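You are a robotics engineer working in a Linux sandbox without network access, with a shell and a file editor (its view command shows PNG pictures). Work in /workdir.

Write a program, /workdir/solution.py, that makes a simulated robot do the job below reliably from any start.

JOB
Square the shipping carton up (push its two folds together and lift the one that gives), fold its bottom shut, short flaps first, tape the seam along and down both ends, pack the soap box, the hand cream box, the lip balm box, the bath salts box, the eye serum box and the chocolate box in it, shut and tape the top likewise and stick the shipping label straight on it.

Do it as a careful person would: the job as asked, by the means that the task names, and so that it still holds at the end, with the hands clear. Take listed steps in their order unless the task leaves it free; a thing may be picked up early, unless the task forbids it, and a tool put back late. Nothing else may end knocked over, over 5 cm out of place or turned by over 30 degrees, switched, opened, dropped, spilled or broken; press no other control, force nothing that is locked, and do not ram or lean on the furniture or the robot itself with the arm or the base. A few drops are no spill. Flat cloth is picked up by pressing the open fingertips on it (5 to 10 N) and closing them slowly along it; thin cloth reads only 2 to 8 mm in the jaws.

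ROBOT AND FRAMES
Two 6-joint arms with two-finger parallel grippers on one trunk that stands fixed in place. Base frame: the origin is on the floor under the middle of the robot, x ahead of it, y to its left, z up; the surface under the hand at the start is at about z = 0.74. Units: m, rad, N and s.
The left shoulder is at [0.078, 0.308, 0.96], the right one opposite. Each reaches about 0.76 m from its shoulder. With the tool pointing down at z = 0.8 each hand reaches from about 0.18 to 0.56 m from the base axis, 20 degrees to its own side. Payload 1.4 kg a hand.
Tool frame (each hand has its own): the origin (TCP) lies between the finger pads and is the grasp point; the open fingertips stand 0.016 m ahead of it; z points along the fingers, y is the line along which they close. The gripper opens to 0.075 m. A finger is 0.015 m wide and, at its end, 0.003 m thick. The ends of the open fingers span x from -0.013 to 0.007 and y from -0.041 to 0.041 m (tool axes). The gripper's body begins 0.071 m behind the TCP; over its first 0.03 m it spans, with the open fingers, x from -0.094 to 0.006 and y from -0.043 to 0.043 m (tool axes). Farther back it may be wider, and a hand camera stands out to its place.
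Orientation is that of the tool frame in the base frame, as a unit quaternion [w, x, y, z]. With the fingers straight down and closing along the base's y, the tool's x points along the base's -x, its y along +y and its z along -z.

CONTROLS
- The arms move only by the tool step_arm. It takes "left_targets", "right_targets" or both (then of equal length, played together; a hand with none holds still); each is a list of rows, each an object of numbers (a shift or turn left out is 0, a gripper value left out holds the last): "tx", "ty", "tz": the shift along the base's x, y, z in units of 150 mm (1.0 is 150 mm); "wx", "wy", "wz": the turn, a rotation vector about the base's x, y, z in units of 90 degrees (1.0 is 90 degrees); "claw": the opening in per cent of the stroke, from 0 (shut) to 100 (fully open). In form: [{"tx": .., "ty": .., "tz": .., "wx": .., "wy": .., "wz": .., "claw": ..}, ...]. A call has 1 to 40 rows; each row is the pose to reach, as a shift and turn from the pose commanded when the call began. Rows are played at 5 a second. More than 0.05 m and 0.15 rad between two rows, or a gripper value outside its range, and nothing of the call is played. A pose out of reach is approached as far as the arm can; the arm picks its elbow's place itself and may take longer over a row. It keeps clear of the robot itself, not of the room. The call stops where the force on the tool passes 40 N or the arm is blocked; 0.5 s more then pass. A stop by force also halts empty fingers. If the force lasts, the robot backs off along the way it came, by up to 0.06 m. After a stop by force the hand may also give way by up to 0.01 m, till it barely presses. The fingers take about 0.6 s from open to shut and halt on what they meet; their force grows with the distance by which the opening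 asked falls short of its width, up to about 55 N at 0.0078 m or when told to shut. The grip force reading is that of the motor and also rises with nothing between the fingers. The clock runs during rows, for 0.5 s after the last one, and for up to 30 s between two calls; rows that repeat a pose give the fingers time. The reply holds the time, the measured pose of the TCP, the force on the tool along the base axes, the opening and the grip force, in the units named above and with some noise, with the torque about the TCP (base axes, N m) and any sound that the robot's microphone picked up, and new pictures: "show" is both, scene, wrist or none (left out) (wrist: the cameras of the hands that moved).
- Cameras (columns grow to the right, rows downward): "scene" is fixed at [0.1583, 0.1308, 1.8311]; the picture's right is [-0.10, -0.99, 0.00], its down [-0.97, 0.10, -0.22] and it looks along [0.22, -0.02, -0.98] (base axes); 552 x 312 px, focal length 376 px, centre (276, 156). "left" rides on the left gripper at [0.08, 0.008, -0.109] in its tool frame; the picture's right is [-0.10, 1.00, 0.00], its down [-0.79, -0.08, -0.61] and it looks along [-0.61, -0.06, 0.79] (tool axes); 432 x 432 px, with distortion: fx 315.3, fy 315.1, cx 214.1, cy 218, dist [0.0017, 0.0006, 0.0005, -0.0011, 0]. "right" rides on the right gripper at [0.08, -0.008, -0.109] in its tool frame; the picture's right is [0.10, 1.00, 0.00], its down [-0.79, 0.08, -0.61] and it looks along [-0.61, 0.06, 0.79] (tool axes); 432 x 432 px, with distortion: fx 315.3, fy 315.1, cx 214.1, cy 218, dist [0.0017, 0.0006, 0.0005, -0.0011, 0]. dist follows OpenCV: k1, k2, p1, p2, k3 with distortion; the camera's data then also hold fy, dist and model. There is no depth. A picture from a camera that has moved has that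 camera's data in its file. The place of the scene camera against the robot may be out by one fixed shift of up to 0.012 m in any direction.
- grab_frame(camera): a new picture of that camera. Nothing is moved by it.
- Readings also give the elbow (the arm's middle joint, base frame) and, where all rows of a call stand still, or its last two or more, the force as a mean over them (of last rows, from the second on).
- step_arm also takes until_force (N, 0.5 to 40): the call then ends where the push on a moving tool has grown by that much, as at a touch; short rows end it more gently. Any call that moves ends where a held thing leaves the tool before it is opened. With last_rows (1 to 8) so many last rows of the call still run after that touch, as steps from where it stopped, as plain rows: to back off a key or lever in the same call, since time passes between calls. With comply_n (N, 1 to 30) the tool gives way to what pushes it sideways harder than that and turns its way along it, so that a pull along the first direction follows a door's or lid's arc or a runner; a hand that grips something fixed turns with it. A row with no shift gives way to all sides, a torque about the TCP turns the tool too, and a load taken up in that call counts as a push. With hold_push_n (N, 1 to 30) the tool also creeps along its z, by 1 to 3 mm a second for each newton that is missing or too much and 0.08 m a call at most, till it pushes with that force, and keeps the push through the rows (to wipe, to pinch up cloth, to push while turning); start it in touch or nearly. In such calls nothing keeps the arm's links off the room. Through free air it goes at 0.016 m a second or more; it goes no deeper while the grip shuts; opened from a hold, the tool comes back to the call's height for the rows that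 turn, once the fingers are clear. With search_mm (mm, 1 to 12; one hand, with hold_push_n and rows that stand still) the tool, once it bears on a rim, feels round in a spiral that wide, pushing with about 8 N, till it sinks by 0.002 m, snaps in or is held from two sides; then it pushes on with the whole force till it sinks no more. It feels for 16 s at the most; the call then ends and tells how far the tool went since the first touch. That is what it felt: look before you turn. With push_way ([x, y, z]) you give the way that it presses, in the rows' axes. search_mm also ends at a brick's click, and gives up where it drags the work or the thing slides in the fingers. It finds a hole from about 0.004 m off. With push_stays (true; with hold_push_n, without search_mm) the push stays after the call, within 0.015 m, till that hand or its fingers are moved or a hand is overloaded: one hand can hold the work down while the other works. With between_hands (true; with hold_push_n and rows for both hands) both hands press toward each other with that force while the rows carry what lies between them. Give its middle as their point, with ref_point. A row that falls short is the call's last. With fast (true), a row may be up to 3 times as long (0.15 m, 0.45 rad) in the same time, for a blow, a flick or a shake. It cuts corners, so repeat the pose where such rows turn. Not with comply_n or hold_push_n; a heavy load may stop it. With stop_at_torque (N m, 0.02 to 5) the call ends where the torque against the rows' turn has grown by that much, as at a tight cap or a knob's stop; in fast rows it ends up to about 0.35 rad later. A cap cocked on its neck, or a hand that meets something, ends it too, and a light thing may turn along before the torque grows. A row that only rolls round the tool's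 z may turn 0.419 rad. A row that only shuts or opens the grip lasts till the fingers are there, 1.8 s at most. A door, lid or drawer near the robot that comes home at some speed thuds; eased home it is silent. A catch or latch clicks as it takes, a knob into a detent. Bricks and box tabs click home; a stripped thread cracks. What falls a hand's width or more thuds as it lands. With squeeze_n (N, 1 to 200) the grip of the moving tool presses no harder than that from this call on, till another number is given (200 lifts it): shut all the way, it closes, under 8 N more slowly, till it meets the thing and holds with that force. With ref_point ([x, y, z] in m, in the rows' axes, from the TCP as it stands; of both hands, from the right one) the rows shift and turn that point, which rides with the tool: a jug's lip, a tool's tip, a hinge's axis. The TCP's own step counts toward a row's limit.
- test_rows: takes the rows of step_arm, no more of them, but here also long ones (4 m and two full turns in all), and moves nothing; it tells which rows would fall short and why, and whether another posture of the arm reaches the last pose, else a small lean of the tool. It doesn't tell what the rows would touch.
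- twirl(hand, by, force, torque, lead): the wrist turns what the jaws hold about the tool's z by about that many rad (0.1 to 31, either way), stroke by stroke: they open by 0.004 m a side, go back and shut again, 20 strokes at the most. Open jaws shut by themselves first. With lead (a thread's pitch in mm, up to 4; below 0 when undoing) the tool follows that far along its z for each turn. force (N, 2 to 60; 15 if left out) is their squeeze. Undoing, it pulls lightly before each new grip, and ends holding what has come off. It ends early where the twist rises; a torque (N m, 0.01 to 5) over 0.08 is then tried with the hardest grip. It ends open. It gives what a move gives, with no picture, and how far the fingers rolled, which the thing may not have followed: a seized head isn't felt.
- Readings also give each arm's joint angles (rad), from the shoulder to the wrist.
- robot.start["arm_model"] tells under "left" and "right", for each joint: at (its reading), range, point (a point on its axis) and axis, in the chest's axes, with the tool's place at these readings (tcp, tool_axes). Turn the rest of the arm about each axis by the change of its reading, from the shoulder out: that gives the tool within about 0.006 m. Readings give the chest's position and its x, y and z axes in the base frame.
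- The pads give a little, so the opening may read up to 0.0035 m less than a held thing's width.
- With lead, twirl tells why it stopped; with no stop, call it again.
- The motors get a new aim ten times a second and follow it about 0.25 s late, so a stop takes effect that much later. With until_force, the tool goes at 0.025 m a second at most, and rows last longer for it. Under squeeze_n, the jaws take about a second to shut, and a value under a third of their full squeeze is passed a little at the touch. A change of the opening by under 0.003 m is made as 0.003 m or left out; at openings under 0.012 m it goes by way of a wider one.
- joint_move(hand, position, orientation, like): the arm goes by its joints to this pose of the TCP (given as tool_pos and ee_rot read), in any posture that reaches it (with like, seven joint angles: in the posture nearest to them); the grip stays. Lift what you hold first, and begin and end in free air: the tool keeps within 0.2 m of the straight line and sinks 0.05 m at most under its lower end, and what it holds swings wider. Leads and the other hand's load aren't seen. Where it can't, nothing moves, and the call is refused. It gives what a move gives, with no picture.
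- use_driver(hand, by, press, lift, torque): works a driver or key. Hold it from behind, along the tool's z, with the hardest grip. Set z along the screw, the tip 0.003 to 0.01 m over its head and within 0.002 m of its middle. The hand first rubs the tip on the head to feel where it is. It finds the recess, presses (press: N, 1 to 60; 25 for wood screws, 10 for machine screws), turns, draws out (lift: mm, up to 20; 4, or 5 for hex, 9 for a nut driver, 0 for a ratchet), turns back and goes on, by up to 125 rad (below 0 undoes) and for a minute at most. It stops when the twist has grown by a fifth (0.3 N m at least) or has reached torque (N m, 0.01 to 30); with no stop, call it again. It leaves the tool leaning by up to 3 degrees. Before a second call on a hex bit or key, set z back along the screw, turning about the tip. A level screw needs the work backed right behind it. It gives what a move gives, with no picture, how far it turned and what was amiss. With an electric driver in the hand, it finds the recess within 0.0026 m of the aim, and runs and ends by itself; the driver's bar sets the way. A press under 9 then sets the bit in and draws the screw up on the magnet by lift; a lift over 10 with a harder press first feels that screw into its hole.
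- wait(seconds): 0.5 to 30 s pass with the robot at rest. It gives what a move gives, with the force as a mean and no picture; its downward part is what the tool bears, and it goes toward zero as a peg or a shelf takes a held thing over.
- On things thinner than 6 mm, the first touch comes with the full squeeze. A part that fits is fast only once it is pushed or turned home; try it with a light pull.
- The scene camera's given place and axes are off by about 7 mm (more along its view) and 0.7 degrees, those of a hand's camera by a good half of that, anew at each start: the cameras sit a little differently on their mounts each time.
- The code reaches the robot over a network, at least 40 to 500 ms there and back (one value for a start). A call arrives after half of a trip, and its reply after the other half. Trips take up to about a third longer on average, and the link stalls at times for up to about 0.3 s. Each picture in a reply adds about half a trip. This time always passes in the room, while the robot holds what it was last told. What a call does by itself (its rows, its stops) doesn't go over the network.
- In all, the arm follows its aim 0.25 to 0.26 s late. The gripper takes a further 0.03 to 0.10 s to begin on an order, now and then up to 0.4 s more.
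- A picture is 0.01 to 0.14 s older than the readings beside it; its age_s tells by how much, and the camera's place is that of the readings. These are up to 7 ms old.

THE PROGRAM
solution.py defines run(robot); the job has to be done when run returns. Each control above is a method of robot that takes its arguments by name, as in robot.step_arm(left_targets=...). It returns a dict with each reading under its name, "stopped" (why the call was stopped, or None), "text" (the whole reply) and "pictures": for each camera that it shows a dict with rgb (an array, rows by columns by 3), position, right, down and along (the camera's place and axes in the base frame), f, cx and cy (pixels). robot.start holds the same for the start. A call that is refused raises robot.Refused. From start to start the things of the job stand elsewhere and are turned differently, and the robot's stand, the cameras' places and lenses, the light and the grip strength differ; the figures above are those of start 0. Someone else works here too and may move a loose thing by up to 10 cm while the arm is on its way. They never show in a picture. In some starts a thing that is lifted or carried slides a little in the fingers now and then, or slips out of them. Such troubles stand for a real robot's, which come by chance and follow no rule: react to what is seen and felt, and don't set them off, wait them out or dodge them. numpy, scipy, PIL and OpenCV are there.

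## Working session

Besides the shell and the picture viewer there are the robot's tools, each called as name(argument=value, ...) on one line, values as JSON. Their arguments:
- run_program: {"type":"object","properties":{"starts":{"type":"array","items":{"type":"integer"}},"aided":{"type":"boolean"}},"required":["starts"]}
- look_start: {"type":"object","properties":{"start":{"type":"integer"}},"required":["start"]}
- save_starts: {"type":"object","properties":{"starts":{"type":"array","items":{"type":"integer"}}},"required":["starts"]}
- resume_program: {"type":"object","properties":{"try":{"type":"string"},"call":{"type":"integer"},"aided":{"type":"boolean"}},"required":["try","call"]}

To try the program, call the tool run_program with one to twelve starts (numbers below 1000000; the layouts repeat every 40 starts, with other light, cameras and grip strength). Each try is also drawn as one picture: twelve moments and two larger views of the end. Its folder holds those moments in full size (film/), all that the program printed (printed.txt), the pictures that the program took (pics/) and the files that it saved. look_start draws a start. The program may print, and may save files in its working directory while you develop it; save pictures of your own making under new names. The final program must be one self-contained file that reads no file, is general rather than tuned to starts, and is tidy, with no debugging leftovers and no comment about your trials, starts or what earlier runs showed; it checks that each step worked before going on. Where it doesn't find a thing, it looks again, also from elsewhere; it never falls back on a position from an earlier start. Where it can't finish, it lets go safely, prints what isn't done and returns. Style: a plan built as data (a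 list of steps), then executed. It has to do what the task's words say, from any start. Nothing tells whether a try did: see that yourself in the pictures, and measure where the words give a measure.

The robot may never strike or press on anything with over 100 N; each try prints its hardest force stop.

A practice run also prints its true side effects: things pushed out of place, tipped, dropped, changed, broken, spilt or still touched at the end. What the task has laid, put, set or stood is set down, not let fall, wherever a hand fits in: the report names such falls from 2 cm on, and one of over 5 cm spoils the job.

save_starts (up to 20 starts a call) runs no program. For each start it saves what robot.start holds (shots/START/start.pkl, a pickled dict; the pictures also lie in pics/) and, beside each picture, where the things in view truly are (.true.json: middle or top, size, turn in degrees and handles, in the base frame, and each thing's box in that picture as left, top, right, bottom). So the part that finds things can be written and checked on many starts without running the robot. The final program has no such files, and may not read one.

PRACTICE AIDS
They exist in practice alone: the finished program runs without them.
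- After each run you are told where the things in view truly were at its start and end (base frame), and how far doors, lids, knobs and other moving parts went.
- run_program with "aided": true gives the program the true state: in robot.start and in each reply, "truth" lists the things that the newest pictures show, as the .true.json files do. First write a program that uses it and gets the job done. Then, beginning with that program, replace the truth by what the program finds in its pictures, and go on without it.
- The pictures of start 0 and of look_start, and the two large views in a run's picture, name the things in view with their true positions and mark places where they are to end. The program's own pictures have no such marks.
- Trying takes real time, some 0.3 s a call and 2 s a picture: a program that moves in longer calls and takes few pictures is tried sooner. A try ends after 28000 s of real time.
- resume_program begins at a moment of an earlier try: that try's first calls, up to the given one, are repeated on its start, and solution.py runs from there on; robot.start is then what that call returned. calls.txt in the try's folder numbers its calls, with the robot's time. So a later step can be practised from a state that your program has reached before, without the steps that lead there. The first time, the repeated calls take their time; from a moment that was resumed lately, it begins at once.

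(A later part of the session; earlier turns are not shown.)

```bash
cd /workdir && cat src/d_things.py src/z_dev.py; cat dev/build.py
```

```text
# ---------------------------------------------------------------- the things

CARD = Colour(-58, 16, 0.19, 0.62)
FINGERTIPS = np.array([(0.005, -0.04, 0.016), (0.005, 0.04, 0.016)])
CARD_THICKNESS = 0.0035


def flat_panel(y0, y1, z0, z1, half):
    corners = block((-half, y0, TABLE), (half, y1, TABLE + CARD_THICKNESS))
    corners[:, 2] += np.where(CORNERS[:, 1] > 0, z1, z0)
    return corners


# The flat carton: each wall, and the same again with its two flaps.  Its folds are at y = -0.185 and 0.185.
FLAT = np.array([flat_panel(y0 + inset, y1 - inset, z0, z1, half)
                 for y0, y1, z0, z1, flaps in ((-0.035, 0.185, 0, 0, 0.1235), (-0.185, -0.035, 0.005, 0, 0.1192),
                                               (0.035, 0.185, 0.006, 0.0035, 0.1192),
                                               (-0.185, 0.035, 0.006, 0.006, 0.1235))
                 for inset, half in ((-0.001, 0.048), (0.0028, flaps))])


def find_flat(views):
    images = [view.showing(CARD) for view in views]
    seeds = [(x, y, yaw) for x, y in patches(views, images, TABLE, (0.15, 0.7, -0.4, 0.4), 1500) or [(0.45, 0)]
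             for yaw in (-45, -20, 0, 20, 45)]
    return locate(views, images, lambda x: Place(*x).carry(FLAT), seeds, (0.03, 0.03, 10), (0.05, 0.05, 20), gap=7, slack=4.5)


def fit_arms(views, flat):
    """Both arms' errors and the flat carton's place, from its outline in all these views."""
    arms = {view.arm.name: view.arm for view in views}
    size, tips = len(ERROR_SPREAD), {}
    for hand, arm in arms.items():
        arm.error = np.zeros(size)
        own = [view for view in views if view.arm is arm]
        arm.shade, pixels = fingertips(own)
        tips[hand] = own[0], pixels

    def error(x, hand):
        return x[3:].reshape(2, size)[HANDS.index(hand)]

    def scene(x):
        shape = Place(*x[:3]).carry(FLAT)
        return [view.project(shape, view.camera(error(x, view.arm.name))) for view in views]

    def other_misses(x):
        """The fingertips have to show where they do, and straight ahead the TCP is about where it is read."""
        misses = []
        for hand, (view, pixels) in tips.items():
            arm = arms[hand]
            p, R = arm.pose(view.q, error(x, hand))
            misses += list(view.project(FINGERTIPS @ R.T + p, view.camera(error(x, hand))) - pixels)
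            misses.append((arm.pose(AHEAD, error(x, hand))[0] - arm.chain(AHEAD)[0]) / 0.002)
        return np.concatenate(misses)

    mean = np.r_[flat[:3], np.zeros(2 * size)]
    fit = fit_outline(mean, mean, np.r_[0.1, 0.1, 30, ERROR_SPREAD, ERROR_SPREAD], scene,
                      [view.showing(CARD) for view in views], (50, 40, 25, 15, 8, 5, 4), more=other_misses)
    for hand, arm in arms.items():
        arm.error = error(fit.x, hand)
    return fit


# The standing carton in its own axes: y runs along the seam, the far side is at +x.
HALF_LENGTH, HALF_WIDTH = 0.11, 0.075
HINGE_BOTTOM_UP, HINGE_TOP_UP, FLAP = 0.911, 0.838, 0.075
# lying is 1 where the bottom faces the robot and -1 where it faces away; hinge is the height of the upper flaps' creases.
Carton = namedtuple("Carton", "place skew flaps lying hinge", defaults=[0, HINGE_BOTTOM_UP])


def carton_solids(x, hinge, lying=0):
    """Walls and upper flaps for x: place, skew, and how far the left, right, far and near flaps lean in."""
    along, across = V(0, 1, 0), Rz(x[3]) @ V(1, 0, 0)
    sides = ((HALF_LENGTH * along, across, HALF_WIDTH, 0.004), (-HALF_LENGTH * along, -across, HALF_WIDTH, 0.004),
             (HALF_WIDTH * across, -along, HALF_LENGTH, 0), (-HALF_WIDTH * across, along, HALF_LENGTH, 0))
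    u, v, w = (CORNERS * V(2, CARD_THICKNESS, 1) - V(1, CARD_THICKNESS / 2, 0)).T[:, :, None]
    solids = []
    for (middle, way, half, lower), lean in zip(sides, x[4:]):
        out = V(-way[1], way[0], 0)
        pivot = middle + CARD_THICKNESS / 2 * out + (hinge - lower) * UP
        solids.append(pivot + u * (half + 0.002) * way + v * out + w * (TABLE - pivot[2]) * UP)
        rise, face = cosd(lean) * UP - sind(lean) * out, cosd(lean) * out + sind(lean) * UP
        solids.append(pivot + u * (half - 0.002) * way + v * face + w * FLAP * rise)
    if hinge == HINGE_TOP_UP:
        solids.append(block((-HALF_WIDTH, -HALF_LENGTH, TABLE), (HALF_WIDTH, HALF_LENGTH, TABLE + CARD_THICKNESS)))
    solids = np.array(solids)
    if lying:
        solids = (solids - 0.8635 * UP) @ Ry(90 * lying) + (TABLE + HALF_WIDTH * across[0] + CARD_THICKNESS) * UP
    return Place(*x[:3]).carry(solids)


def find_carton(views, expected, far=False):
    """The opened carton, looked for near where and how it is expected, or else far around."""
    images = [view.showing(CARD) for view in views]
    loose = expected.hinge == HINGE_BOTTOM_UP
    mean = V(*expected.place[:3], expected.skew * loose, *expected.flaps)
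    shifts, turns = ((-0.1, -0.05, 0, 0.05, 0.1), (-60, -30, 0, 30, 60, 90)) if far else ((0,), (0,))
    seeds = [mean + V(x, y, yaw, 0, 0, 0, 0, 0) for x in shifts for y in shifts for yaw in turns]
    return locate(views, images, lambda x: carton_solids(x, expected.hinge, expected.lying), seeds,
                  (0.015, 0.015, 8, 0, 0, 0, 0, 0), (0.02, 0.02, 15, 5 if loose else 0.3, 12, 12, 12, 12), slack=4.5, setback=0.005)


Box = namedtuple("Box", "name length width height colour")
BOXES = [Box("soap box", 0.079, 0.0535, 0.028, Colour(11, 24, 0.075, 0.45)),
         Box("hand cream box", 0.095, 0.040, 0.030, Colour(-131, 20, 0.13, 2)),
         Box("lip balm box", 0.072, 0.030, 0.024, Colour(-83, 11, 0.3, 2)),
         Box("bath salts box", 0.075, 0.050, 0.032, Colour(61, 20, 0.13, 2)),
         Box("eye serum box", 0.085, 0.032, 0.032, Colour(139, 18, 0.14, 2)),
         Box("chocolate box", 0.085, 0.054, 0.022, Colour(5, 16, 0.36, 3))]


def box_solid(box):
    return block((-box.length / 2, -box.width / 2, 0), (box.length / 2, box.width / 2, box.height))


def find_box(views, box, region, raised=0):
    """Place of a box that lies flat within (x0, x1, y0, y1), with its length along its own x.

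    In the carton its sides may take on the colour of the card, so that only its top shows.
    """
    images, whole = [view.showing_pale(box.colour) for view in views], box_solid(box)[None] + (TABLE + raised) * UP
    shapes = [whole] + [np.maximum(whole, V(-1, -1, whole[..., 2].max() - 0.001))] * bool(raised)
    return max((search(views, images, solids, region, range(-75, 91, 15), 60, 4, 3) for solids in shapes), key=lambda fit: fit.share)


def disc(x, y, radius, z):
    angles = np.arange(8) * math.pi / 4
    return np.c_[x + radius * np.cos(angles), y + radius * np.sin(angles), np.full(8, z)]


# The tape gun in its own axes, as it lies on its side: x runs from the butt to the roller.
GUN_BLUE = Colour(134, 18, 0.22, 2)
GUN_LEVEL = 0.766
GUN_HANDLE, GUN_HUB = block((-0.152, -0.028, 0.7515), (-0.025, -0.008, 0.7825)), disc(0.035, 0.011, 0.0368, 0.7914)
GUN_ROLL = np.vstack([disc(0.035, 0.011, 0.06, z) for z in (TABLE, 0.792)])
GUN_NOSE = block((0.05, -0.062, TABLE), (0.155, -0.012, 0.792))
ROLLER, BUTT, GUN_MIDDLE = V(0.142, -0.049, 0), V(-0.153, -0.018, 0), V(0.01, 0, 0)
ROLLER_RADIUS, GUN_WEIGHT = 0.012, 4.3


def find_gun(views, region):
    return search(views, [view.showing(GUN_BLUE) for view in views], np.array([GUN_HANDLE, GUN_HUB]), region, range(-180, 180, 10), 300)


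def tumbled(yaw, pitch, roll):
    return Rz(yaw) @ Ry(pitch) @ Rx(roll)


def find_fallen_gun(views):
    """The gun in any pose: its origin, yaw, pitch and roll.  From the side of its metal plate only a strip of the hub shows."""
    images, eyes = [view.showing(GUN_BLUE) for view in views], [view.camera()[0] for view in views]
    front = np.array([GUN_HANDLE, GUN_HUB]) - GUN_LEVEL * UP
    back = np.array([front[0], np.maximum(front[1] * (1, 1, -1), (-1, 0.025, -1))])
    middles, fits = patches(views, images, 0.785, GUN_REGION, 300)[:4], [Fit(None, 0.0, 0)]

    def solids(x):
        axes = tumbled(*x[3:])
        return [(front if (eye - x[:3]) @ axes[:, 2] > 0 else back) @ axes.T + x[:3] for eye in eyes]

    for roll, z in ((0, GUN_LEVEL), (-90, 0.795), (90, 0.785), (180, GUN_LEVEL)) if middles else ():
        seeds = [(*(V(x, y, z) - tumbled(yaw, 0, roll) @ part * (1, 1, 0)), yaw, 0, roll)
                 for x, y in middles for part in front.mean(1) for yaw in range(-180, 180, 15)]
        fits.append(locate(views, images, solids, seeds, (0.012, 0.012, 0.008, 6, 6, 6), (0.02, 0.02, 0.015, 10, 10, 10), slack=3.5))
    return max(fits, key=lambda fit: fit.share * min(fit.count, 100))


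LABEL_LEVEL = 0.815
LABEL = block((-0.057, -0.038, 0), (0.057, 0.038, 0.0001))
FEEDER = block((-0.06, -0.058, TABLE), (0.085, 0.058, LABEL_LEVEL))


def label_image(view):
    """What is plain and nearly as bright as the brightest, with the print filled in."""
    plain = view.saturation < 0.14
    top = np.percentile(view.light[plain], 99)
    white = np.nan_to_num(view.masked(ramp(view.light, 0.74 * top, 0.9 * top) * plain))
    return view.masked(cv2.morphologyEx(white, cv2.MORPH_CLOSE, np.ones((9, 9))))


def paper_image(view):
    """What has no colour, as the label has none where it shows against the carton."""
    plain = np.maximum(ramp(view.saturation, 0.27, 0.15), view.light < 50)
    return view.masked(cv2.morphologyEx(np.float32(plain), cv2.MORPH_CLOSE, np.ones((5, 5))))


def find_label(views, region):
    return search(views, [label_image(view) for view in views], LABEL[None] + LABEL_LEVEL * UP, region, range(-60, 61, 15), 500)




# ================================================================ dev harness
import pickle as _pk, io as _io, zlib as _zl, base64 as _b64, traceback as _tb
np.set_printoptions(suppress=True, linewidth=200)
def T(*a):
    with open("trace.txt", "a") as f: print(*a, file=f)
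class _P(_pk.Pickler):
    def persistent_id(s, o):
        if isinstance(o, type) and globals().get(o.__name__) is o: return o.__name__
        if isinstance(o, Spy): return "SPY"
class _U(_pk.Unpickler):
    def persistent_load(s, n): return globals()[n]
def truth_line(tr, only=None):
    out = []; fl = []
    for t in tr or []:
        n = t["name"]
        if n.startswith("shipping carton") and "now" in t: w = n.split()[2:4]; fl.append(w[0][0].upper() + w[1][0] + f"{t['now']:g}")
        elif n == "shipping carton": out.append(f"C{t['centre']} y{t['yaw']:g} t{t['tilt']}")
        elif n == "shipping carton inside": out.append(f"in{t['top']}")
        elif only and any(k in n for k in only) and "centre" in t: out.append(f"{n.split()[-1 if 'box' not in n else 0]}{t['centre']} y{t.get('yaw')} t{t.get('tilt')}")
    return " ".join(out + sorted(fl))
class Spy:
    def __init__(s, robot): s.r = robot; s.start = robot.start; s.Refused = robot.Refused; s.n = 0; s.t = robot.start.get("t", 0); s.truth = None
    def __getattr__(s, name):
        def call(**k):
            try: rep = getattr(s.r, name)(**k)
            except s.Refused as e: T("REFUSED", str(e)[:200]); raise
            s.n += 1; s.t = rep.get("t", s.t); s.truth = rep.get("truth")
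            extra = [l[:140] for l in rep["text"].split("\n") if not l.startswith(("t:", "left_", "right_", "left joints", "right joints", "chest", "truth", "stops so far", "picture"))]
            if name == "grab_frame": T(f"[{s.n}] {k['camera']} t={s.t:.0f}", truth_line(s.truth, DEV.get("show")))
            elif extra: T(f"[{s.n}] NOTE", extra)
            with open("log.pkl", "ab") as f: _pk.dump(dict(n=s.n, call=name, **{a: v for a, v in rep.items() if a != "pictures"}), f)
            return rep
        return call
_play, _move, _locate, _fit_arms = Rig.play, Rig.move, locate, fit_arms
def play(s, paths, **o):
    r = _play(s, paths, **o); line = f"[{s.robot.n}] t={s.robot.t:.0f}"
    for h, path in paths.items():
        a = path[-1]; p, R = s.pose(h); give = max(np.degrees(np.linalg.norm(rotation_vector(s.arms[h].pose(s.arms[h].solve(t)[0])[1] @ t.R.T))) for t in path)
        line += f" | {h[0]} {(p + R @ a.ref).round(3)} e{((p + R @ a.ref - a.point) * 1000).round(0)} r{np.degrees(np.linalg.norm(rotation_vector(R @ a.R.T))):.0f} F{V(*s.reading[h + '_contact_force']).round(0)} op{s.opening(h) * 1000:.0f}" + (f" GIVE{give:.0f}" if give > 2 else "")
    T(line.replace(". ", " ").replace(".]", "]"), r or "")
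    return r
def move(s, *stages, **o):
    if not DEV.get("watching") or not DEV.get("since", 0) <= s.robot.n < DEV.get("until", 9999): return _move(s, *stages, **o)
    k = DEV.get("split", 99)
    for i in range(0, len(stages), k):
        r = _move(s, *stages[i:i + k], **o); s.robot.grab_frame(camera="scene")
        if r: return r
def locate(*a, **k):
    f = _locate(*a, **k); T("    fit", None if f.x is None else f.x.round(3), f"share {f.share:.2f} n {f.count}"); return f
def fit_arms(*a):
    f = _fit_arms(*a); T("    arms", f.x[:3].round(3), f"share {f.share:.2f} n {f.count}", np.degrees(f.x[3:9]).round(1), np.degrees(f.x[21:27]).round(1)); return f
Rig.play, Rig.move = play, move
_print = print
def print(*a, file=None):
    if file: return _print(*a, file=file)
    _print(*a); T("PRINT", *a)
_attempt, _slippage, _tape_shows = attempt, slippage, tape_shows
class Stop(BaseException): pass
def slippage(job):
    r = _slippage(job); g = job.held["right"]; p, R = job.rig.pose("right"); note = ""
    t = next((t for t in SPY.truth or [] if "gun" in t["name"] and "centre" in t), None)
    if t:
        true = (V(*t["centre"]) - p) @ R; seen = (V(0, 0, 0.003) - g.at) @ g.axes; note = f"true {(true * 1000).round(0)} seen {(seen * 1000).round(0)}"
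    T("    GRASP", r if r is None else (r * (1000, 1000, 1)).round(1), note); return r
def tape_shows(*a):
    r = _tape_shows(*a); T("    TAPE", r.round(2)); return r
def attempt(job, step):
    k = next((i for i, s in enumerate(PLAN) if s is step), None)
    if k is not None and k >= DEV.get("stop", 99): raise Stop
    T(f"==== {k} {step.name}"); DEV["watching"] = k in DEV.get("watch", ())
    ok = _attempt(job, step)
    if ok and k is not None:
        job.rig.reading.pop("pictures", None); b = _io.BytesIO(); _P(b).dump((k + 1, SPY.n, job))
        with open(f"state_{k + 1}.txt", "w") as f: f.write(f"{SPY.n} {round(SPY.t, 2)} " + _b64.b64encode(_zl.compress(b.getvalue())).decode())
    return ok
def run(robot):
    global SPY
    SPY = Spy(robot); first = 0
    if DEV["states"]:
        loaded = [_U(_io.BytesIO(_zl.decompress(_b64.b64decode(b)))).load() for b in DEV["states"].values()]
        first, SPY.n, job = min(loaded, key=lambda e: sum(np.abs(np.subtract(e[2].rig.reading[k], robot.start[k])).sum() for k in ("left_joint angles", "right_joint angles") if k in robot.start))
        for k, v in Job(SPY).__dict__.items(): job.__dict__.setdefault(k, v)
        for k, v in Rig(SPY).__dict__.items(): job.rig.__dict__.setdefault(k, v)
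        if "hinge" in job.__dict__:
            job.carton = job.carton and job.carton._replace(hinge=min((HINGE_BOTTOM_UP, HINGE_TOP_UP), key=lambda h: abs(h - job.__dict__["hinge"]))); del job.__dict__["hinge"]
            job.held = {"right": job.grasp} if job.grasp else {}; job.bare = set(HANDS); job.parking = job.gun if first > 7 else None
            if job.carton: job.boxes = {b.name: job.boxes.get(b.name) or berth_of(job, b) for b in BOXES}
            first -= first > 7
    else: job = Job(SPY)
    first += DEV.get("shift", 0)
    if "at" in DEV:
        job.rig.reading.update(robot.start); SPY.n = DEV["at"]; job.rig.adrift = True
        for h in HANDS: job.rig.forget(h)
    if "before" in DEV: DEV["before"](job)
    try:
        if "at" in DEV: attempt(job, Step("withdraw", withdraw))
        rest = execute(job, first)
        if rest: print("FAILED", rest[0].name); attempt(job, Step("let go", let_go))
        else: print("ok", SPY.n, round(SPY.t))
    except Stop: print("stopped", SPY.n, round(SPY.t))
    except Exception: T(_tb.format_exc()); print(_tb.format_exc()[-200:]); return
    if "after" in DEV: DEV["after"](job)
"""build.py [final] [stop=N] [watch=a,b] [split=k] [show=box,gun] [tries=n] [from=RUN_START:STEP ...] [extra=file]"""
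import sys,glob,py_compile
src=''.join(open(f).read() for f in sorted(glob.glob('/workdir/src/[a-y]_*.py')))
if 'final' not in sys.argv:
    D={'states':{}}; extra=''
    for a in sys.argv[1:]:
        k,v=a.split('=')
        if k=='from':
            run,step=v.split(':'); r,_,st=run.partition('_'); d=glob.glob(f'/workdir/runs/{int(r):03d}_start{st or "*"}')[0]; n,t,b=open(f'{d}/state_{step}.txt').read().split(); D['states'][float(t)]=b; print('resume',d.split('/')[-1],'call',n)
        elif k=='watch': D[k]=[int(x) for x in v.split(',')]
        elif k=='show': D[k]=v.split(',')
        elif k=='extra': extra+=open(v).read()
        elif k=='tries': extra+=f'\nTRIES = {v}\n'
        else: D[k]=int(v)
    src+=f'\nDEV = {D!r}\n'+open('/workdir/src/z_dev.py').read()+extra
open('/workdir/solution.py','w').write(src); py_compile.compile('/workdir/solution.py',doraise=True); print(len(src.split('\n')),'lines')
```

```bash
cd /workdir && python3 dev/build.py show=box,gun,label
```

```text
2366 lines
```

run_program(starts=[154,155,156,158,159,161,166,174,177,182,184,186], aided=true)

```text
start 154: the program ran to its end; ended at 1364 s after 530 calls; force stops 0; side effects: none; picture: runs/109_start154/film.png
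truly, at the start (base frame, m): shipping carton middle [0.354, 0.054, 0.742], turned -76.0 degrees; soap box middle [0.316, 0.227, 0.754], turned -87.0 degrees; shipping carton inside top [0.313, 0.044, 0.818], turned -76.0 degrees; hand cream box middle [0.276, 0.3, 0.755], turned -86.0 degrees; lip balm box middle [0.457, 0.24, 0.752], turned -99.0 degrees; bath salts box middle [0.423, 0.326, 0.756], turned -105.0 degrees; eye serum box middle [0.536, 0.172, 0.756], turned -99.0 degrees; chocolate box middle [0.568, 0.31, 0.751], turned -122.0 degrees; shipping label middle [0.392, -0.525, 0.815], turned -76.0 degrees; shipping carton front bottom flap middle [0.271, 0.033, 0.742], turned to 0.0 degrees (shut 90.0, open 0.0); shipping carton back bottom flap middle [0.306, -0.112, 0.751], turned to 0.0 degrees (shut 90.0, open 0.0); shipping carton left bottom flap middle [0.266, 0.068, 0.748], turned to 0.0 degrees (shut 90.0, open 0.0); shipping carton back wall middle [0.39, -0.092, 0.751], turned to 178.0 degrees (shut 90.0, open 0.0); shipping carton left wall middle [0.346, 0.088, 0.748], turned to 2.0 degrees (shut 90.0, open 0.0); shipping carton front top flap middle [0.438, 0.074, 0.742], turned to 0.0 degrees (shut 90.0, open 0.0); shipping carton left top flap middle [0.426, 0.107, 0.748], turned to 0.0 degrees (shut 90.0, open 0.0)
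truly, at the end (base frame, m): shipping carton middle [0.485, 0.066, 0.79], turned -70.0 degrees; shipping label middle [0.414, 0.039, 0.84], turned 20.0 degrees; shipping carton left top flap middle [0.387, 0.108, 0.834], turned to 90.0 degrees (shut 90.0, open 0.0); shipping carton left wall middle [0.374, 0.144, 0.79], turned to 89.9 degrees (shut 90.0, open 0.0); shipping carton back top flap middle [0.377, 0.026, 0.838], turned to 90.1 degrees (shut 90.0, open 0.0); shipping carton back wall middle [0.341, 0.012, 0.79], turned to 90.1 degrees (shut 90.0, open 0.0); shipping carton front top flap middle [0.449, 0.053, 0.838], turned to 90.3 degrees (shut 90.0, open 0.0); blue tape gun middle [0.386, -0.344, 0.769], turned 10.0 degrees; shipping carton right top flap middle [0.439, -0.03, 0.834], turned to 90.0 degrees (shut 90.0, open 0.0); shipping carton right wall middle [0.452, -0.066, 0.79], turned to 89.9 degrees (shut 90.0, open 0.0)
truly, parts that move: shipping carton front bottom flap turns from 90 (shut) to 0 (open) degrees: 0 at the start, -1 to 90.3 on the way, 90 at the end; shipping carton back bottom flap turns from 90 (shut) to 0 (open) degrees: 0 at the start, -19.3 to 90.3 on the way, 90 at the end; shipping carton left bottom flap turns from 90 (shut) to 0 (open) degrees: 0 at the start, -0.1 to 139.7 on the way, 89.7 at the end; shipping carton back wall turns from 90 (shut) to 0 (open) degrees: 178 at the start, 45 to 178 on the way, 90.1 at the end; shipping carton left wall turns from 90 (shut) to 0 (open) degrees: 2 at the start, 2 to 135 on the way, 89.9 at the end; shipping carton front top flap turns from 90 (shut) to 0 (open) degrees: 0 at the start, 0 to 90.3 on the way, 90.3 at the end; shipping carton left top flap turns from 90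 (shut) to 0 (open) degrees: 0 at the start, -107.4 to 135.2 on the way, 90 at the end; shipping carton right bottom flap turns from 90 (shut) to 0 (open) degrees: -0 at the start, -0 to 139.2 on the way, 89.7 at the end
ok 530 1364

start 155: the program ran to its end; ended at 1413 s after 482 calls; force stops 0; side effects: none; picture: runs/109_start155/film.png
truly, at the start (base frame, m): shipping carton inside top [0.419, 0.195, 0.818], turned -116.0 degrees; hand cream box middle [0.242, 0.402, 0.755], turned -85.0 degrees; lip balm box middle [0.37, 0.368, 0.752], turned -76.0 degrees; bath salts box middle [0.356, 0.48, 0.756], turned -89.0 degrees; eye serum box middle [0.49, 0.38, 0.756], turned -86.0 degrees; chocolate box middle [0.539, 0.461, 0.751], turned -112.0 degrees; shipping label middle [0.348, -0.36, 0.815], turned -101.0 degrees; shipping carton back bottom flap middle [0.313, 0.081, 0.751], turned to 0.0 degrees (shut 90.0, open 0.0); shipping carton back wall middle [0.39, 0.042, 0.751], turned to 178.0 degrees (shut 90.0, open 0.0); flat cocoa foundation bottle middle [0.38, 0.71, 0.787], turned -99.0 degrees; shipping carton back top flap middle [0.467, 0.004, 0.751], turned to 0.0 degrees (shut 90.0, open 0.0); blue tape gun middle [0.339, -0.182, 0.769], turned 5.0 degrees; shipping carton front bottom flap middle [0.379, 0.215, 0.742], turned to 0.0 degrees (shut 90.0, open 0.0); flat tan foundation bottle middle [0.38, 0.79, 0.787], turned -94.0 degrees; shipping carton left bottom flap middle [0.398, 0.244, 0.748], turned to 0.0 degrees (shut 90.0, open 0.0); flat ivory foundation bottle middle [0.465, 0.71, 0.787], turned -99.0 degrees
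truly, at the end (base frame, m): shipping carton middle [0.329, 0.068, 0.79], turned 102.0 degrees; hand cream box middle [0.445, 0.056, 0.762], turned -168.0 degrees; lip balm box middle [0.45, 0.099, 0.788], turned -169.0 degrees; bath salts box middle [0.387, 0.038, 0.763], turned -168.0 degrees; chocolate box middle [0.387, 0.088, 0.79], turned -78.0 degrees; shipping label middle [0.348, -0.36, 0.815], turned -101.0 degrees; shipping carton front top flap middle [0.33, 0.068, 0.876], turned to 0.4 degrees (shut 90.0, open 0.0); shipping carton right top flap middle [0.387, 0.155, 0.847], turned to 70.0 degrees (shut 90.0, open 0.0); shipping carton right wall middle [0.381, 0.19, 0.79], turned to 92.3 degrees (shut 90.0, open 0.0); label feeder middle [0.374, -0.365, 0.777], turned -101.0 degrees; shipping carton back top flap middle [0.481, 0.095, 0.876], turned to -0.9 degrees (shut 90.0, open 0.0); shipping carton right bottom flap middle [0.388, 0.153, 0.745], turned to 89.7 degrees (shut 90.0, open 0.0); shipping carton left top flap middle [0.422, 0.009, 0.84], turned to 81.9 degrees (shut 90.0, open 0.0); blue tape gun middle [0.426, -0.2, 0.769], turned -33.0 degrees; shipping carton left wall middle [0.429, -0.028, 0.79], turned to 92.3 degrees (shut 90.0, open 0.0); shipping carton back wall middle [0.481, 0.094, 0.79], turned to 87.7 degrees (shut 90.0, open 0.0)
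truly, parts that move: shipping carton back bottom flap turns from 90 (shut) to 0 (open) degrees: 0 at the start, -18.9 to 90.3 on the way, 90 at the end; shipping carton back wall turns from 90 (shut) to 0 (open) degrees: 178 at the start, 45 to 178 on the way, 87.7 at the end; shipping carton back top flap turns from 90 (shut) to 0 (open) degrees: 0 at the start, -1.8 to 1.1 on the way, -0.9 at the end; shipping carton front bottom flap turns from 90 (shut) to 0 (open) degrees: 0 at the start, -0.9 to 90.3 on the way, 90.1 at the end; shipping carton left bottom flap turns from 90 (shut) to 0 (open) degrees: 0 at the start, 0 to 138.7 on the way, 89.7 at the end; shipping carton left wall turns from 90 (shut) to 0 (open) degrees: 2 at the start, 2 to 135 on the way, 92.3 at the end; shipping carton right bottom flap turns from 90 (shut) to 0 (open) degrees: -0 at the start, -0 to 138.5 on the way, 89.7 at the end; shipping carton right wall turns from 90 (shut) to 0 (open) degrees: 2 at the start, 2 to 135 on the way, 92.3 at the end
pack the hand cream box: the hand cream box is not between the fingers
fold the short top flaps: a short flap did not go far enough down
fold the short top flaps: a short flap did not go far enough down
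fold the short top flaps: a short flap did not go far enough down
fold the short top flaps: a short flap did not go far enough down
fold the short top flaps: a short flap did not go far enough down
fold the short top flaps: a short flap did not go far enough down
fold the short top flaps: a short flap did not go far enough down
FAILED fold the short top flaps

start 156: the program ran to its end; ended at 1603 s after 662 calls; force stops 0; side effects: none; picture: runs/109_start156/film.png
truly, at the start (base frame, m): shipping carton middle [0.405, 0.21, 0.742], turned -120.0 degrees; soap box middle [0.26, 0.433, 0.754], turned -80.0 degrees; shipping carton inside top [0.369, 0.231, 0.818], turned -120.0 degrees; hand cream box middle [0.25, 0.535, 0.755], turned -87.0 degrees; lip balm box middle [0.388, 0.446, 0.752], turned -66.0 degrees; bath salts box middle [0.377, 0.553, 0.756], turned -55.0 degrees; eye serum box middle [0.502, 0.381, 0.756], turned -103.0 degrees; chocolate box middle [0.503, 0.547, 0.751], turned -77.0 degrees; shipping label middle [0.252, -0.309, 0.815], turned -96.0 degrees; shipping carton right wall middle [0.311, 0.05, 0.744], turned to 2.0 degrees (shut 90.0, open 0.0); shipping carton back wall middle [0.329, 0.08, 0.751], turned to 178.0 degrees (shut 90.0, open 0.0); shipping carton back bottom flap middle [0.255, 0.124, 0.751], turned to 0.0 degrees (shut 90.0, open 0.0); shipping carton right top flap middle [0.382, 0.008, 0.744], turned to -0.0 degrees (shut 90.0, open 0.0); shipping carton back top flap middle [0.404, 0.037, 0.751], turned to 0.0 degrees (shut 90.0, open 0.0); shipping carton left bottom flap middle [0.352, 0.282, 0.748], turned to 0.0 degrees (shut 90.0, open 0.0); shipping carton front bottom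 flap middle [0.33, 0.253, 0.742], turned to 0.0 degrees (shut 90.0, open 0.0)
truly, at the end (base frame, m): shipping carton middle [0.485, 0.129, 0.79], turned -67.0 degrees; shipping label middle [0.252, -0.309, 0.815], turned -96.0 degrees; label feeder middle [0.278, -0.312, 0.777], turned -96.0 degrees; shipping carton left top flap middle [0.386, 0.166, 0.834], turned to 90.0 degrees (shut 90.0, open 0.0); shipping carton back top flap middle [0.379, 0.083, 0.838], turned to 90.2 degrees (shut 90.0, open 0.0); shipping carton left wall middle [0.371, 0.201, 0.79], turned to 89.9 degrees (shut 90.0, open 0.0); shipping carton back wall middle [0.344, 0.068, 0.79], turned to 90.1 degrees (shut 90.0, open 0.0); shipping carton front top flap middle [0.45, 0.114, 0.838], turned to 90.3 degrees (shut 90.0, open 0.0); shipping carton right top flap middle [0.444, 0.031, 0.834], turned to 90.0 degrees (shut 90.0, open 0.0); shipping carton back bottom flap middle [0.379, 0.083, 0.742], turned to 90.0 degrees (shut 90.0, open 0.0); blue tape gun middle [0.45, -0.161, 0.769], turned -1.0 degrees
truly, parts that move: shipping carton right wall turns from 90 (shut) to 0 (open) degrees: 2 at the start, 2 to 135 on the way, 89.9 at the end; shipping carton back wall turns from 90 (shut) to 0 (open) degrees: 178 at the start, 45 to 178 on the way, 90.1 at the end; shipping carton back bottom flap turns from 90 (shut) to 0 (open) degrees: 0 at the start, -17.9 to 90.3 on the way, 90 at the end; shipping carton right top flap turns from 90 (shut) to 0 (open) degrees: -0 at the start, -110.5 to 135.3 on the way, 90 at the end; shipping carton back top flap turns from 90 (shut) to 0 (open) degrees: 0 at the start, -2.3 to 90.3 on the way, 90.2 at the end; shipping carton left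 bottom flap turns from 90 (shut) to 0 (open) degrees: 0 at the start, 0 to 138.6 on the way, 89.7 at the end; shipping carton front bottom flap turns from 90 (shut) to 0 (open) degrees: 0 at the start, 0 to 90.4 on the way, 90 at the end; shipping carton left wall turns from 90 (shut) to 0 (open) degrees: 2 at the start, 2 to 135 on the way, 89.9 at the end
pack the eye serum box: the move was stopped: stopped in row 14 (left hand): the arm was blocked; the commanded pose is now the measured one
pack the eye serum box: that did not work
take the label: the move was stopped: out of reach
take the label: the move was stopped: out of reach
take the label: the move was stopped: out of reach
take the label: the move was stopped: out of reach
take the label: the move was stopped: out of reach
take the label: the move was stopped: out of reach
take the label: the move was stopped: out of reach
FAILED take the label

start 158: the program ran to its end; ended at 1500 s after 556 calls; force stops 0; side effects: none; picture: runs/109_start158/film.png
truly, at the start (base frame, m): shipping carton middle [0.462, 0.184, 0.742], turned -63.0 degrees; soap box middle [0.376, 0.379, 0.754], turned -77.0 degrees; shipping carton inside top [0.424, 0.165, 0.818], turned -63.0 degrees; hand cream box middle [0.391, 0.517, 0.755], turned -71.0 degrees; lip balm box middle [0.477, 0.408, 0.752], turned -97.0 degrees; bath salts box middle [0.502, 0.553, 0.756], turned -94.0 degrees; eye serum box middle [0.669, 0.437, 0.756], turned -65.0 degrees; chocolate box middle [0.606, 0.538, 0.751], turned -89.0 degrees; shipping label middle [0.44, -0.317, 0.815], turned -96.0 degrees; shipping carton front bottom flap middle [0.385, 0.145, 0.742], turned to 0.0 degrees (shut 90.0,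 open 0.0); shipping carton left bottom flap middle [0.372, 0.178, 0.748], turned to 0.0 degrees (shut 90.0, open 0.0); shipping carton back bottom flap middle [0.454, 0.012, 0.751], turned to 0.0 degrees (shut 90.0, open 0.0); shipping carton right bottom flap middle [0.473, -0.018, 0.744], turned to -0.0 degrees (shut 90.0, open 0.0); shipping carton left wall middle [0.445, 0.216, 0.748], turned to 2.0 degrees (shut 90.0, open 0.0); shipping carton back wall middle [0.53, 0.051, 0.751], turned to 178.0 degrees (shut 90.0, open 0.0); blue tape gun middle [0.501, -0.175, 0.769], turned 0.0 degrees
truly, at the end (base frame, m): shipping carton middle [0.489, 0.113, 0.79], turned -80.0 degrees; shipping label middle [0.417, 0.102, 0.84], turned 11.0 degrees; shipping carton left top flap middle [0.401, 0.172, 0.834], turned to 89.9 degrees (shut 90.0, open 0.0); shipping carton back top flap middle [0.376, 0.093, 0.838], turned to 90.1 degrees (shut 90.0, open 0.0); shipping carton back wall middle [0.338, 0.086, 0.79], turned to 90.4 degrees (shut 90.0, open 0.0); shipping carton left wall middle [0.395, 0.21, 0.79], turned to 89.6 degrees (shut 90.0, open 0.0); shipping carton front top flap middle [0.452, 0.107, 0.838], turned to 90.2 degrees (shut 90.0, open 0.0); shipping carton right top flap middle [0.426, 0.027, 0.834], turned to 89.9 degrees (shut 90.0, open 0.0); label feeder middle [0.466, -0.32, 0.777], turned -96.0 degrees; shipping carton right wall middle [0.433, -0.01, 0.79], turned to 89.6 degrees (shut 90.0, open 0.0)
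truly, parts that move: shipping carton front bottom flap turns from 90 (shut) to 0 (open) degrees: 0 at the start, 0 to 90.3 on the way, 90 at the end; shipping carton left bottom flap turns from 90 (shut) to 0 (open) degrees: 0 at the start, 0 to 139.4 on the way, 89.7 at the end; shipping carton back bottom flap turns from 90 (shut) to 0 (open) degrees: 0 at the start, -19.3 to 90.3 on the way, 90 at the end; shipping carton right bottom flap turns from 90 (shut) to 0 (open) degrees: -0 at the start, -0 to 138.8 on the way, 89.7 at the end; shipping carton left wall turns from 90 (shut) to 0 (open) degrees: 2 at the start, 2 to 135 on the way, 89.6 at the end; shipping carton back wall turns from 90 (shut) to 0 (open) degrees: 178 at the start, 45 to 178 on the way, 90.4 at the end; shipping carton left top flap turns from 90 (shut) to 0 (open) degrees: 0 at the start, -111.4 to 135.2 on the way, 89.9 at the end; shipping carton front top flap turns from 90 (shut) to 0 (open) degrees: 0 at the start, -0.1 to 90.3 on the way, 90.2 at the end
ok 556 1500

start 159: the program ran to its end; ended at 1469 s after 556 calls; force stops 1, the hardest at 40 N; side effects: none; picture: runs/109_start159/film.png
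truly, at the start (base frame, m): shipping carton middle [0.435, 0.06, 0.742], turned -90.0 degrees; soap box middle [0.34, 0.26, 0.754], turned -86.0 degrees; shipping carton inside top [0.393, 0.06, 0.818], turned -90.0 degrees; hand cream box middle [0.34, 0.355, 0.755], turned -95.0 degrees; lip balm box middle [0.462, 0.26, 0.752], turned -93.0 degrees; bath salts box middle [0.462, 0.355, 0.756], turned -84.0 degrees; eye serum box middle [0.584, 0.26, 0.756], turned -88.0 degrees; chocolate box middle [0.584, 0.355, 0.751], turned -94.0 degrees; shipping label middle [0.42, -0.46, 0.815], turned -90.0 degrees; shipping carton back bottom flap middle [0.349, -0.09, 0.751], turned to 0.0 degrees (shut 90.0, open 0.0); shipping carton right bottom flap middle [0.353, -0.125, 0.744], turned to -0.0 degrees (shut 90.0, open 0.0); shipping carton front bottom flap middle [0.349, 0.06, 0.742], turned to 0.0 degrees (shut 90.0, open 0.0); shipping carton back wall middle [0.435, -0.09, 0.751], turned to 178.0 degrees (shut 90.0, open 0.0); shipping carton right wall middle [0.435, -0.125, 0.744], turned to 2.0 degrees (shut 90.0, open 0.0); shipping carton left bottom flap middle [0.353, 0.095, 0.748], turned to 0.0 degrees (shut 90.0, open 0.0); shipping carton left wall middle [0.435, 0.095, 0.748], turned to 2.0 degrees (shut 90.0, open 0.0)
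truly, at the end (base frame, m): shipping carton middle [0.52, 0.047, 0.79], turned -84.0 degrees; shipping label middle [0.449, 0.04, 0.84], turned 5.0 degrees; shipping carton left top flap middle [0.437, 0.113, 0.834], turned to 89.9 degrees (shut 90.0, open 0.0); shipping carton back top flap middle [0.405, 0.036, 0.838], turned to 90.1 degrees (shut 90.0, open 0.0); shipping carton left wall middle [0.433, 0.151, 0.79], turned to 89.7 degrees (shut 90.0, open 0.0); shipping carton back wall middle [0.367, 0.032, 0.79], turned to 90.3 degrees (shut 90.0, open 0.0); shipping carton right top flap middle [0.451, -0.034, 0.834], turned to 89.9 degrees (shut 90.0, open 0.0); shipping carton right wall middle [0.454, -0.072, 0.79], turned to 89.7 degrees (shut 90.0, open 0.0); shipping carton front top flap middle [0.482, 0.044, 0.838], turned to 90.2 degrees (shut 90.0, open 0.0); blue tape gun middle [0.457, -0.304, 0.769], turned 5.0 degrees; label feeder middle [0.446, -0.46, 0.777], turned -90.0 degrees
truly, parts that move: shipping carton back bottom flap turns from 90 (shut) to 0 (open) degrees: 0 at the start, -20.4 to 90.3 on the way, 90 at the end; shipping carton right bottom flap turns from 90 (shut) to 0 (open) degrees: -0 at the start, -0 to 139.5 on the way, 89.7 at the end; shipping carton front bottom flap turns from 90 (shut) to 0 (open) degrees: 0 at the start, 0 to 90.3 on the way, 90 at the end; shipping carton back wall turns from 90 (shut) to 0 (open) degrees: 178 at the start, 45 to 178 on the way, 90.3 at the end; shipping carton right wall turns from 90 (shut) to 0 (open) degrees: 2 at the start, 2 to 135 on the way, 89.7 at the end; shipping carton left bottom flap turns from 90 (shut) to 0 (open) degrees: 0 at the start, 0 to 138 on the way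, 89.7 at the end; shipping carton left wall turns from 90 (shut) to 0 (open) degrees: 2 at the start, 2 to 135 on the way, 89.7 at the end; shipping carton left top flap turns from 90 (shut) to 0 (open) degrees: 0 at the start, -108.1 to 135.2 on the way, 89.9 at the end
turn the carton round: the move was stopped: stopped in row 17 (left hand): the force on the tool passed its limit at 40 N (the readings are from after the stop); the commanded pose is now the measured one
ok 556 1469

start 161: the program ran to its end; ended at 1336 s after 524 calls; force stops 0; side effects: none; picture: runs/109_start161/film.png
truly, at the start (base frame, m): shipping carton middle [0.38, 0.086, 0.742], turned -80.0 degrees; soap box middle [0.246, 0.288, 0.754], turned -56.0 degrees; shipping carton inside top [0.339, 0.079, 0.818], turned -80.0 degrees; hand cream box middle [0.225, 0.41, 0.755], turned -115.0 degrees; lip balm box middle [0.354, 0.304, 0.752], turned -79.0 degrees; bath salts box middle [0.365, 0.385, 0.756], turned -81.0 degrees; eye serum box middle [0.484, 0.289, 0.756], turned -50.0 degrees; chocolate box middle [0.55, 0.386, 0.751], turned -86.0 degrees; shipping label middle [0.306, -0.421, 0.815], turned -97.0 degrees; shipping carton back bottom flap middle [0.322, -0.076, 0.751], turned to 0.0 degrees (shut 90.0, open 0.0); shipping carton front bottom flap middle [0.295, 0.071, 0.742], turned to 0.0 degrees (shut 90.0, open 0.0); shipping carton left bottom flap middle [0.293, 0.106, 0.748], turned to 0.0 degrees (shut 90.0, open 0.0); shipping carton back wall middle [0.407, -0.061, 0.751], turned to 178.0 degrees (shut 90.0, open 0.0); shipping carton left wall middle [0.374, 0.121, 0.748], turned to 2.0 degrees (shut 90.0, open 0.0);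 shipping carton back top flap middle [0.492, -0.046, 0.751], turned to 0.0 degrees (shut 90.0, open 0.0); shipping carton front top flap middle [0.465, 0.101, 0.742], turned to 0.0 degrees (shut 90.0, open 0.0)
truly, at the end (base frame, m): shipping carton middle [0.485, 0.078, 0.79], turned -69.0 degrees; shipping label middle [0.415, 0.054, 0.84], turned 21.0 degrees; shipping carton left top flap middle [0.386, 0.119, 0.834], turned to 89.9 degrees (shut 90.0, open 0.0); shipping carton left wall middle [0.373, 0.155, 0.79], turned to 89.9 degrees (shut 90.0, open 0.0); shipping carton back top flap middle [0.377, 0.037, 0.838], turned to 90.1 degrees (shut 90.0, open 0.0); blue tape gun middle [0.384, -0.279, 0.769], turned -1.0 degrees; shipping carton back wall middle [0.341, 0.023, 0.79], turned to 90.1 degrees (shut 90.0, open 0.0); label feeder middle [0.332, -0.424, 0.777], turned -97.0 degrees; shipping carton front top flap middle [0.449, 0.065, 0.838], turned to 90.2 degrees (shut 90.0, open 0.0); shipping carton right top flap middle [0.439, -0.018, 0.834], turned to 89.9 degrees (shut 90.0, open 0.0); shipping carton right wall middle [0.453, -0.054, 0.79], turned to 89.9 degrees (shut 90.0, open 0.0)
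truly, parts that move: shipping carton back bottom flap turns from 90 (shut) to 0 (open) degrees: 0 at the start, -19.9 to 90.3 on the way, 90 at the end; shipping carton front bottom flap turns from 90 (shut) to 0 (open) degrees: 0 at the start, 0 to 90.3 on the way, 90 at the end; shipping carton left bottom flap turns from 90 (shut) to 0 (open) degrees: 0 at the start, 0 to 140.1 on the way, 89.7 at the end; shipping carton back wall turns from 90 (shut) to 0 (open) degrees: 178 at the start, 45 to 178 on the way, 90.1 at the end; shipping carton left wall turns from 90 (shut) to 0 (open) degrees: 2 at the start, 2 to 135 on the way, 89.9 at the end; shipping carton back top flap turns from 90 (shut) to 0 (open) degrees: 0 at the start, -1.9 to 90.3 on the way, 90.1 at the end; shipping carton front top flap turns from 90 (shut) to 0 (open) degrees: 0 at the start, 0 to 90.3 on the way, 90.2 at the end; shipping carton right bottom flap turns from 90 (shut) to 0 (open) degrees: -0 at the start, -0 to 139 on the way, 89.7 at the end
ok 524 1336

start 166: the program ran to its end; ended at 1408 s after 532 calls; force stops 0; side effects: none; picture: runs/109_start166/film.png
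truly, at the start (base frame, m): shipping carton middle [0.541, 0.154, 0.742], turned -81.0 degrees; soap box middle [0.387, 0.335, 0.754], turned -61.0 degrees; shipping carton inside top [0.5, 0.147, 0.818], turned -81.0 degrees; hand cream box middle [0.373, 0.449, 0.755], turned -96.0 degrees; lip balm box middle [0.49, 0.336, 0.752], turned -106.0 degrees; bath salts box middle [0.531, 0.49, 0.756], turned -76.0 degrees; eye serum box middle [0.619, 0.4, 0.756], turned -87.0 degrees; chocolate box middle [0.666, 0.49, 0.751], turned -112.0 degrees; shipping label middle [0.534, -0.374, 0.815], turned -89.0 degrees; shipping carton back bottom flap middle [0.48, -0.008, 0.751], turned to 0.0 degrees (shut 90.0, open 0.0); shipping carton right bottom flap middle [0.49, -0.042, 0.744], turned to -0.0 degrees (shut 90.0, open 0.0); shipping carton front bottom flap middle [0.456, 0.14, 0.742], turned to 0.0 degrees (shut 90.0, open 0.0); shipping carton left bottom flap middle [0.454, 0.175, 0.748], turned to 0.0 degrees (shut 90.0, open 0.0); shipping carton back wall middle [0.565, 0.006, 0.751], turned to 178.0 degrees (shut 90.0, open 0.0); blue tape gun middle [0.536, -0.21, 0.769], turned 6.0 degrees; shipping carton left wall middle [0.536, 0.188, 0.748], turned to 2.0 degrees (shut 90.0, open 0.0)
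truly, at the end (base frame, m): shipping carton middle [0.519, 0.12, 0.79], turned -76.0 degrees; shipping label middle [0.449, 0.102, 0.84], turned 14.0 degrees; shipping carton left top flap middle [0.426, 0.173, 0.834], turned to 89.9 degrees (shut 90.0, open 0.0); shipping carton back top flap middle [0.407, 0.092, 0.838], turned to 90.1 degrees (shut 90.0, open 0.0); shipping carton back wall middle [0.37, 0.083, 0.79], turned to 90.0 degrees (shut 90.0, open 0.0); shipping carton left wall middle [0.417, 0.21, 0.79], turned to 90.0 degrees (shut 90.0, open 0.0); shipping carton front top flap middle [0.482, 0.11, 0.838], turned to 90.3 degrees (shut 90.0, open 0.0); shipping carton right top flap middle [0.462, 0.03, 0.834], turned to 89.9 degrees (shut 90.0, open 0.0)
truly, parts that move: shipping carton back bottom flap turns from 90 (shut) to 0 (open) degrees: 0 at the start, -18.8 to 90.3 on the way, 90 at the end; shipping carton right bottom flap turns from 90 (shut) to 0 (open) degrees: -0 at the start, -0 to 138.7 on the way, 89.7 at the end; shipping carton front bottom flap turns from 90 (shut) to 0 (open) degrees: 0 at the start, 0 to 90.3 on the way, 90 at the end; shipping carton left bottom flap turns from 90 (shut) to 0 (open) degrees: 0 at the start, 0 to 139.4 on the way, 89.7 at the end; shipping carton back wall turns from 90 (shut) to 0 (open) degrees: 178 at the start, 45 to 178 on the way, 90 at the end; shipping carton left wall turns from 90 (shut) to 0 (open) degrees: 2 at the start, 2 to 135 on the way, 90 at the end; shipping carton left top flap turns from 90 (shut) to 0 (open) degrees: 0 at the start, -112 to 135.2 on the way, 89.9 at the end; shipping carton front top flap turns from 90 (shut) to 0 (open) degrees: 0 at the start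, 0 to 90.3 on the way, 90.3 at the end
pack the eye serum box: that did not work
ok 532 1408

start 174: the program ran to its end; ended at 1642 s after 596 calls; force stops 0; side effects: none; picture: runs/109_start174/film.png
truly, at the start (base frame, m): shipping carton middle [0.435, 0.158, 0.742], turned -123.0 degrees; soap box middle [0.27, 0.349, 0.754], turned -84.0 degrees; shipping carton inside top [0.4, 0.181, 0.818], turned -123.0 degrees; hand cream box middle [0.306, 0.45, 0.755], turned -65.0 degrees; lip balm box middle [0.427, 0.354, 0.752], turned -106.0 degrees; bath salts box middle [0.426, 0.428, 0.756], turned -88.0 degrees; eye serum box middle [0.526, 0.35, 0.756], turned -95.0 degrees; chocolate box middle [0.445, 0.534, 0.751], turned -95.0 degrees; shipping label middle [0.351, -0.355, 0.815], turned -90.0 degrees; shipping carton back bottom flap middle [0.281, 0.08, 0.751], turned to 0.0 degrees (shut 90.0, open 0.0); shipping carton right bottom flap middle [0.265, 0.048, 0.744], turned to -0.0 degrees (shut 90.0, open 0.0); shipping carton back wall middle [0.353, 0.032, 0.751], turned to 178.0 degrees (shut 90.0, open 0.0); shipping carton left bottom flap middle [0.386, 0.232, 0.748], turned to 0.0 degrees (shut 90.0, open 0.0); shipping carton front bottom flap middle [0.363, 0.205, 0.742], turned to 0.0 degrees (shut 90.0, open 0.0); shipping carton back top flap middle [0.425, -0.015, 0.751], turned to 0.0 degrees (shut 90.0, open 0.0); shipping carton left wall middle [0.455, 0.187, 0.748], turned to 2.0 degrees (shut 90.0, open 0.0)
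truly, at the end (base frame, m): shipping carton middle [0.482, 0.128, 0.79], turned -66.0 degrees; shipping label middle [0.415, 0.098, 0.84], turned 25.0 degrees; shipping carton left top flap middle [0.381, 0.164, 0.834], turned to 89.9 degrees (shut 90.0, open 0.0); shipping carton left wall middle [0.366, 0.199, 0.79], turned to 90.1 degrees (shut 90.0, open 0.0); shipping carton back top flap middle [0.376, 0.082, 0.838], turned to 90.1 degrees (shut 90.0, open 0.0); shipping carton back wall middle [0.341, 0.066, 0.79], turned to 89.9 degrees (shut 90.0, open 0.0); shipping carton front top flap middle [0.447, 0.113, 0.838], turned to 90.2 degrees (shut 90.0, open 0.0); label feeder middle [0.377, -0.355, 0.777], turned -90.0 degrees; shipping carton right top flap middle [0.442, 0.03, 0.834], turned to 89.9 degrees (shut 90.0, open 0.0); blue tape gun middle [0.452, -0.194, 0.769], turned -2.0 degrees
truly, parts that move: shipping carton back bottom flap turns from 90 (shut) to 0 (open) degrees: 0 at the start, -19.1 to 90.3 on the way, 90 at the end; shipping carton right bottom flap turns from 90 (shut) to 0 (open) degrees: -0 at the start, -0 to 137.1 on the way, 89.7 at the end; shipping carton back wall turns from 90 (shut) to 0 (open) degrees: 178 at the start, 45 to 178 on the way, 89.9 at the end; shipping carton left bottom flap turns from 90 (shut) to 0 (open) degrees: 0 at the start, 0 to 136.7 on the way, 89.7 at the end; shipping carton front bottom flap turns from 90 (shut) to 0 (open) degrees: 0 at the start, 0 to 90.3 on the way, 90 at the end; shipping carton back top flap turns from 90 (shut) to 0 (open) degrees: 0 at the start, -1.5 to 90.3 on the way, 90.1 at the end; shipping carton left wall turns from 90 (shut) to 0 (open) degrees: 2 at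 the start, 2 to 135 on the way, 90.1 at the end; shipping carton right wall turns from 90 (shut) to 0 (open) degrees: 2 at the start, 2 to 135 on the way, 90.1 at the end
square the carton up: the move was stopped: stopped in row 8 (right hand): the arm was blocked; the commanded pose is now the measured one
withdraw: the carton does not stand as it should
square the carton up: the move was stopped: stopped in row 9 (right hand): the arm was blocked (hand on something outside); the commanded pose is now the measured one
square the carton up: the carton does not give
square the carton up: that did not work
ok 596 1642

start 177: the program ran to its end; ended at 1568 s after 585 calls; force stops 0; side effects: none; picture: runs/109_start177/film.png
truly, at the start (base frame, m): shipping carton middle [0.498, -0.02, 0.742], turned -84.0 degrees; soap box middle [0.394, 0.202, 0.754], turned -84.0 degrees; shipping carton inside top [0.456, -0.024, 0.818], turned -84.0 degrees; hand cream box middle [0.386, 0.358, 0.755], turned -70.0 degrees; lip balm box middle [0.506, 0.174, 0.752], turned -75.0 degrees; bath salts box middle [0.502, 0.301, 0.756], turned -65.0 degrees; eye serum box middle [0.644, 0.183, 0.756], turned -75.0 degrees; chocolate box middle [0.616, 0.339, 0.751], turned -93.0 degrees; shipping label middle [0.487, -0.523, 0.815], turned -91.0 degrees; shipping carton back bottom flap middle [0.427, -0.178, 0.751], turned to 0.0 degrees (shut 90.0, open 0.0); shipping carton front bottom flap middle [0.412, -0.029, 0.742], turned to 0.0 degrees (shut 90.0, open 0.0); shipping carton left bottom flap middle [0.412, 0.007, 0.748], turned to 0.0 degrees (shut 90.0, open 0.0); flat cocoa foundation bottle middle [0.53, 0.56, 0.787], turned -99.0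 degrees; flat tan foundation bottle middle [0.53, 0.64, 0.787], turned -94.0 degrees; shipping carton back wall middle [0.513, -0.169, 0.751], turned to 178.0 degrees (shut 90.0, open 0.0); shipping carton left wall middle [0.494, 0.015, 0.748], turned to 2.0 degrees (shut 90.0, open 0.0)
truly, at the end (base frame, m): shipping carton middle [0.487, 0.068, 0.79], turned -69.0 degrees; shipping label middle [0.418, 0.039, 0.84], turned 21.0 degrees; shipping carton left top flap middle [0.389, 0.11, 0.834], turned to 89.9 degrees (shut 90.0, open 0.0); shipping carton left wall middle [0.376, 0.146, 0.79], turned to 89.9 degrees (shut 90.0, open 0.0); shipping carton back top flap middle [0.379, 0.028, 0.838], turned to 90.1 degrees (shut 90.0, open 0.0); shipping carton back wall middle [0.343, 0.014, 0.79], turned to 90.1 degrees (shut 90.0, open 0.0); shipping carton front top flap middle [0.451, 0.055, 0.838], turned to 90.2 degrees (shut 90.0, open 0.0); shipping carton right top flap middle [0.441, -0.027, 0.834], turned to 89.9 degrees (shut 90.0, open 0.0); shipping carton right wall middle [0.454, -0.063, 0.79], turned to 89.9 degrees (shut 90.0, open 0.0)
truly, parts that move: shipping carton back bottom flap turns from 90 (shut) to 0 (open) degrees: 0 at the start, -20 to 90.3 on the way, 90 at the end; shipping carton front bottom flap turns from 90 (shut) to 0 (open) degrees: 0 at the start, 0 to 90.3 on the way, 90 at the end; shipping carton left bottom flap turns from 90 (shut) to 0 (open) degrees: 0 at the start, 0 to 137.9 on the way, 89.7 at the end; shipping carton back wall turns from 90 (shut) to 0 (open) degrees: 178 at the start, 45 to 178 on the way, 90.1 at the end; shipping carton left wall turns from 90 (shut) to 0 (open) degrees: 2 at the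 start, 2 to 135 on the way, 89.9 at the end; shipping carton right bottom flap turns from 90 (shut) to 0 (open) degrees: -0 at the start, -0 to 138.8 on the way, 89.7 at the end; shipping carton left top flap turns from 90 (shut) to 0 (open) degrees: 0 at the start, -108 to 135.2 on the way, 89.9 at the end; shipping carton front top flap turns from 90 (shut) to 0 (open) degrees: 0 at the start, -0.1 to 90.3 on the way, 90.2 at the end
square the carton up: the carton does not stand as it should
withdraw: the carton does not stand as it should
ok 585 1568

start 182: the program ran to its end; ended at 1633 s after 568 calls; force stops 0; side effects: none; picture: runs/109_start182/film.png
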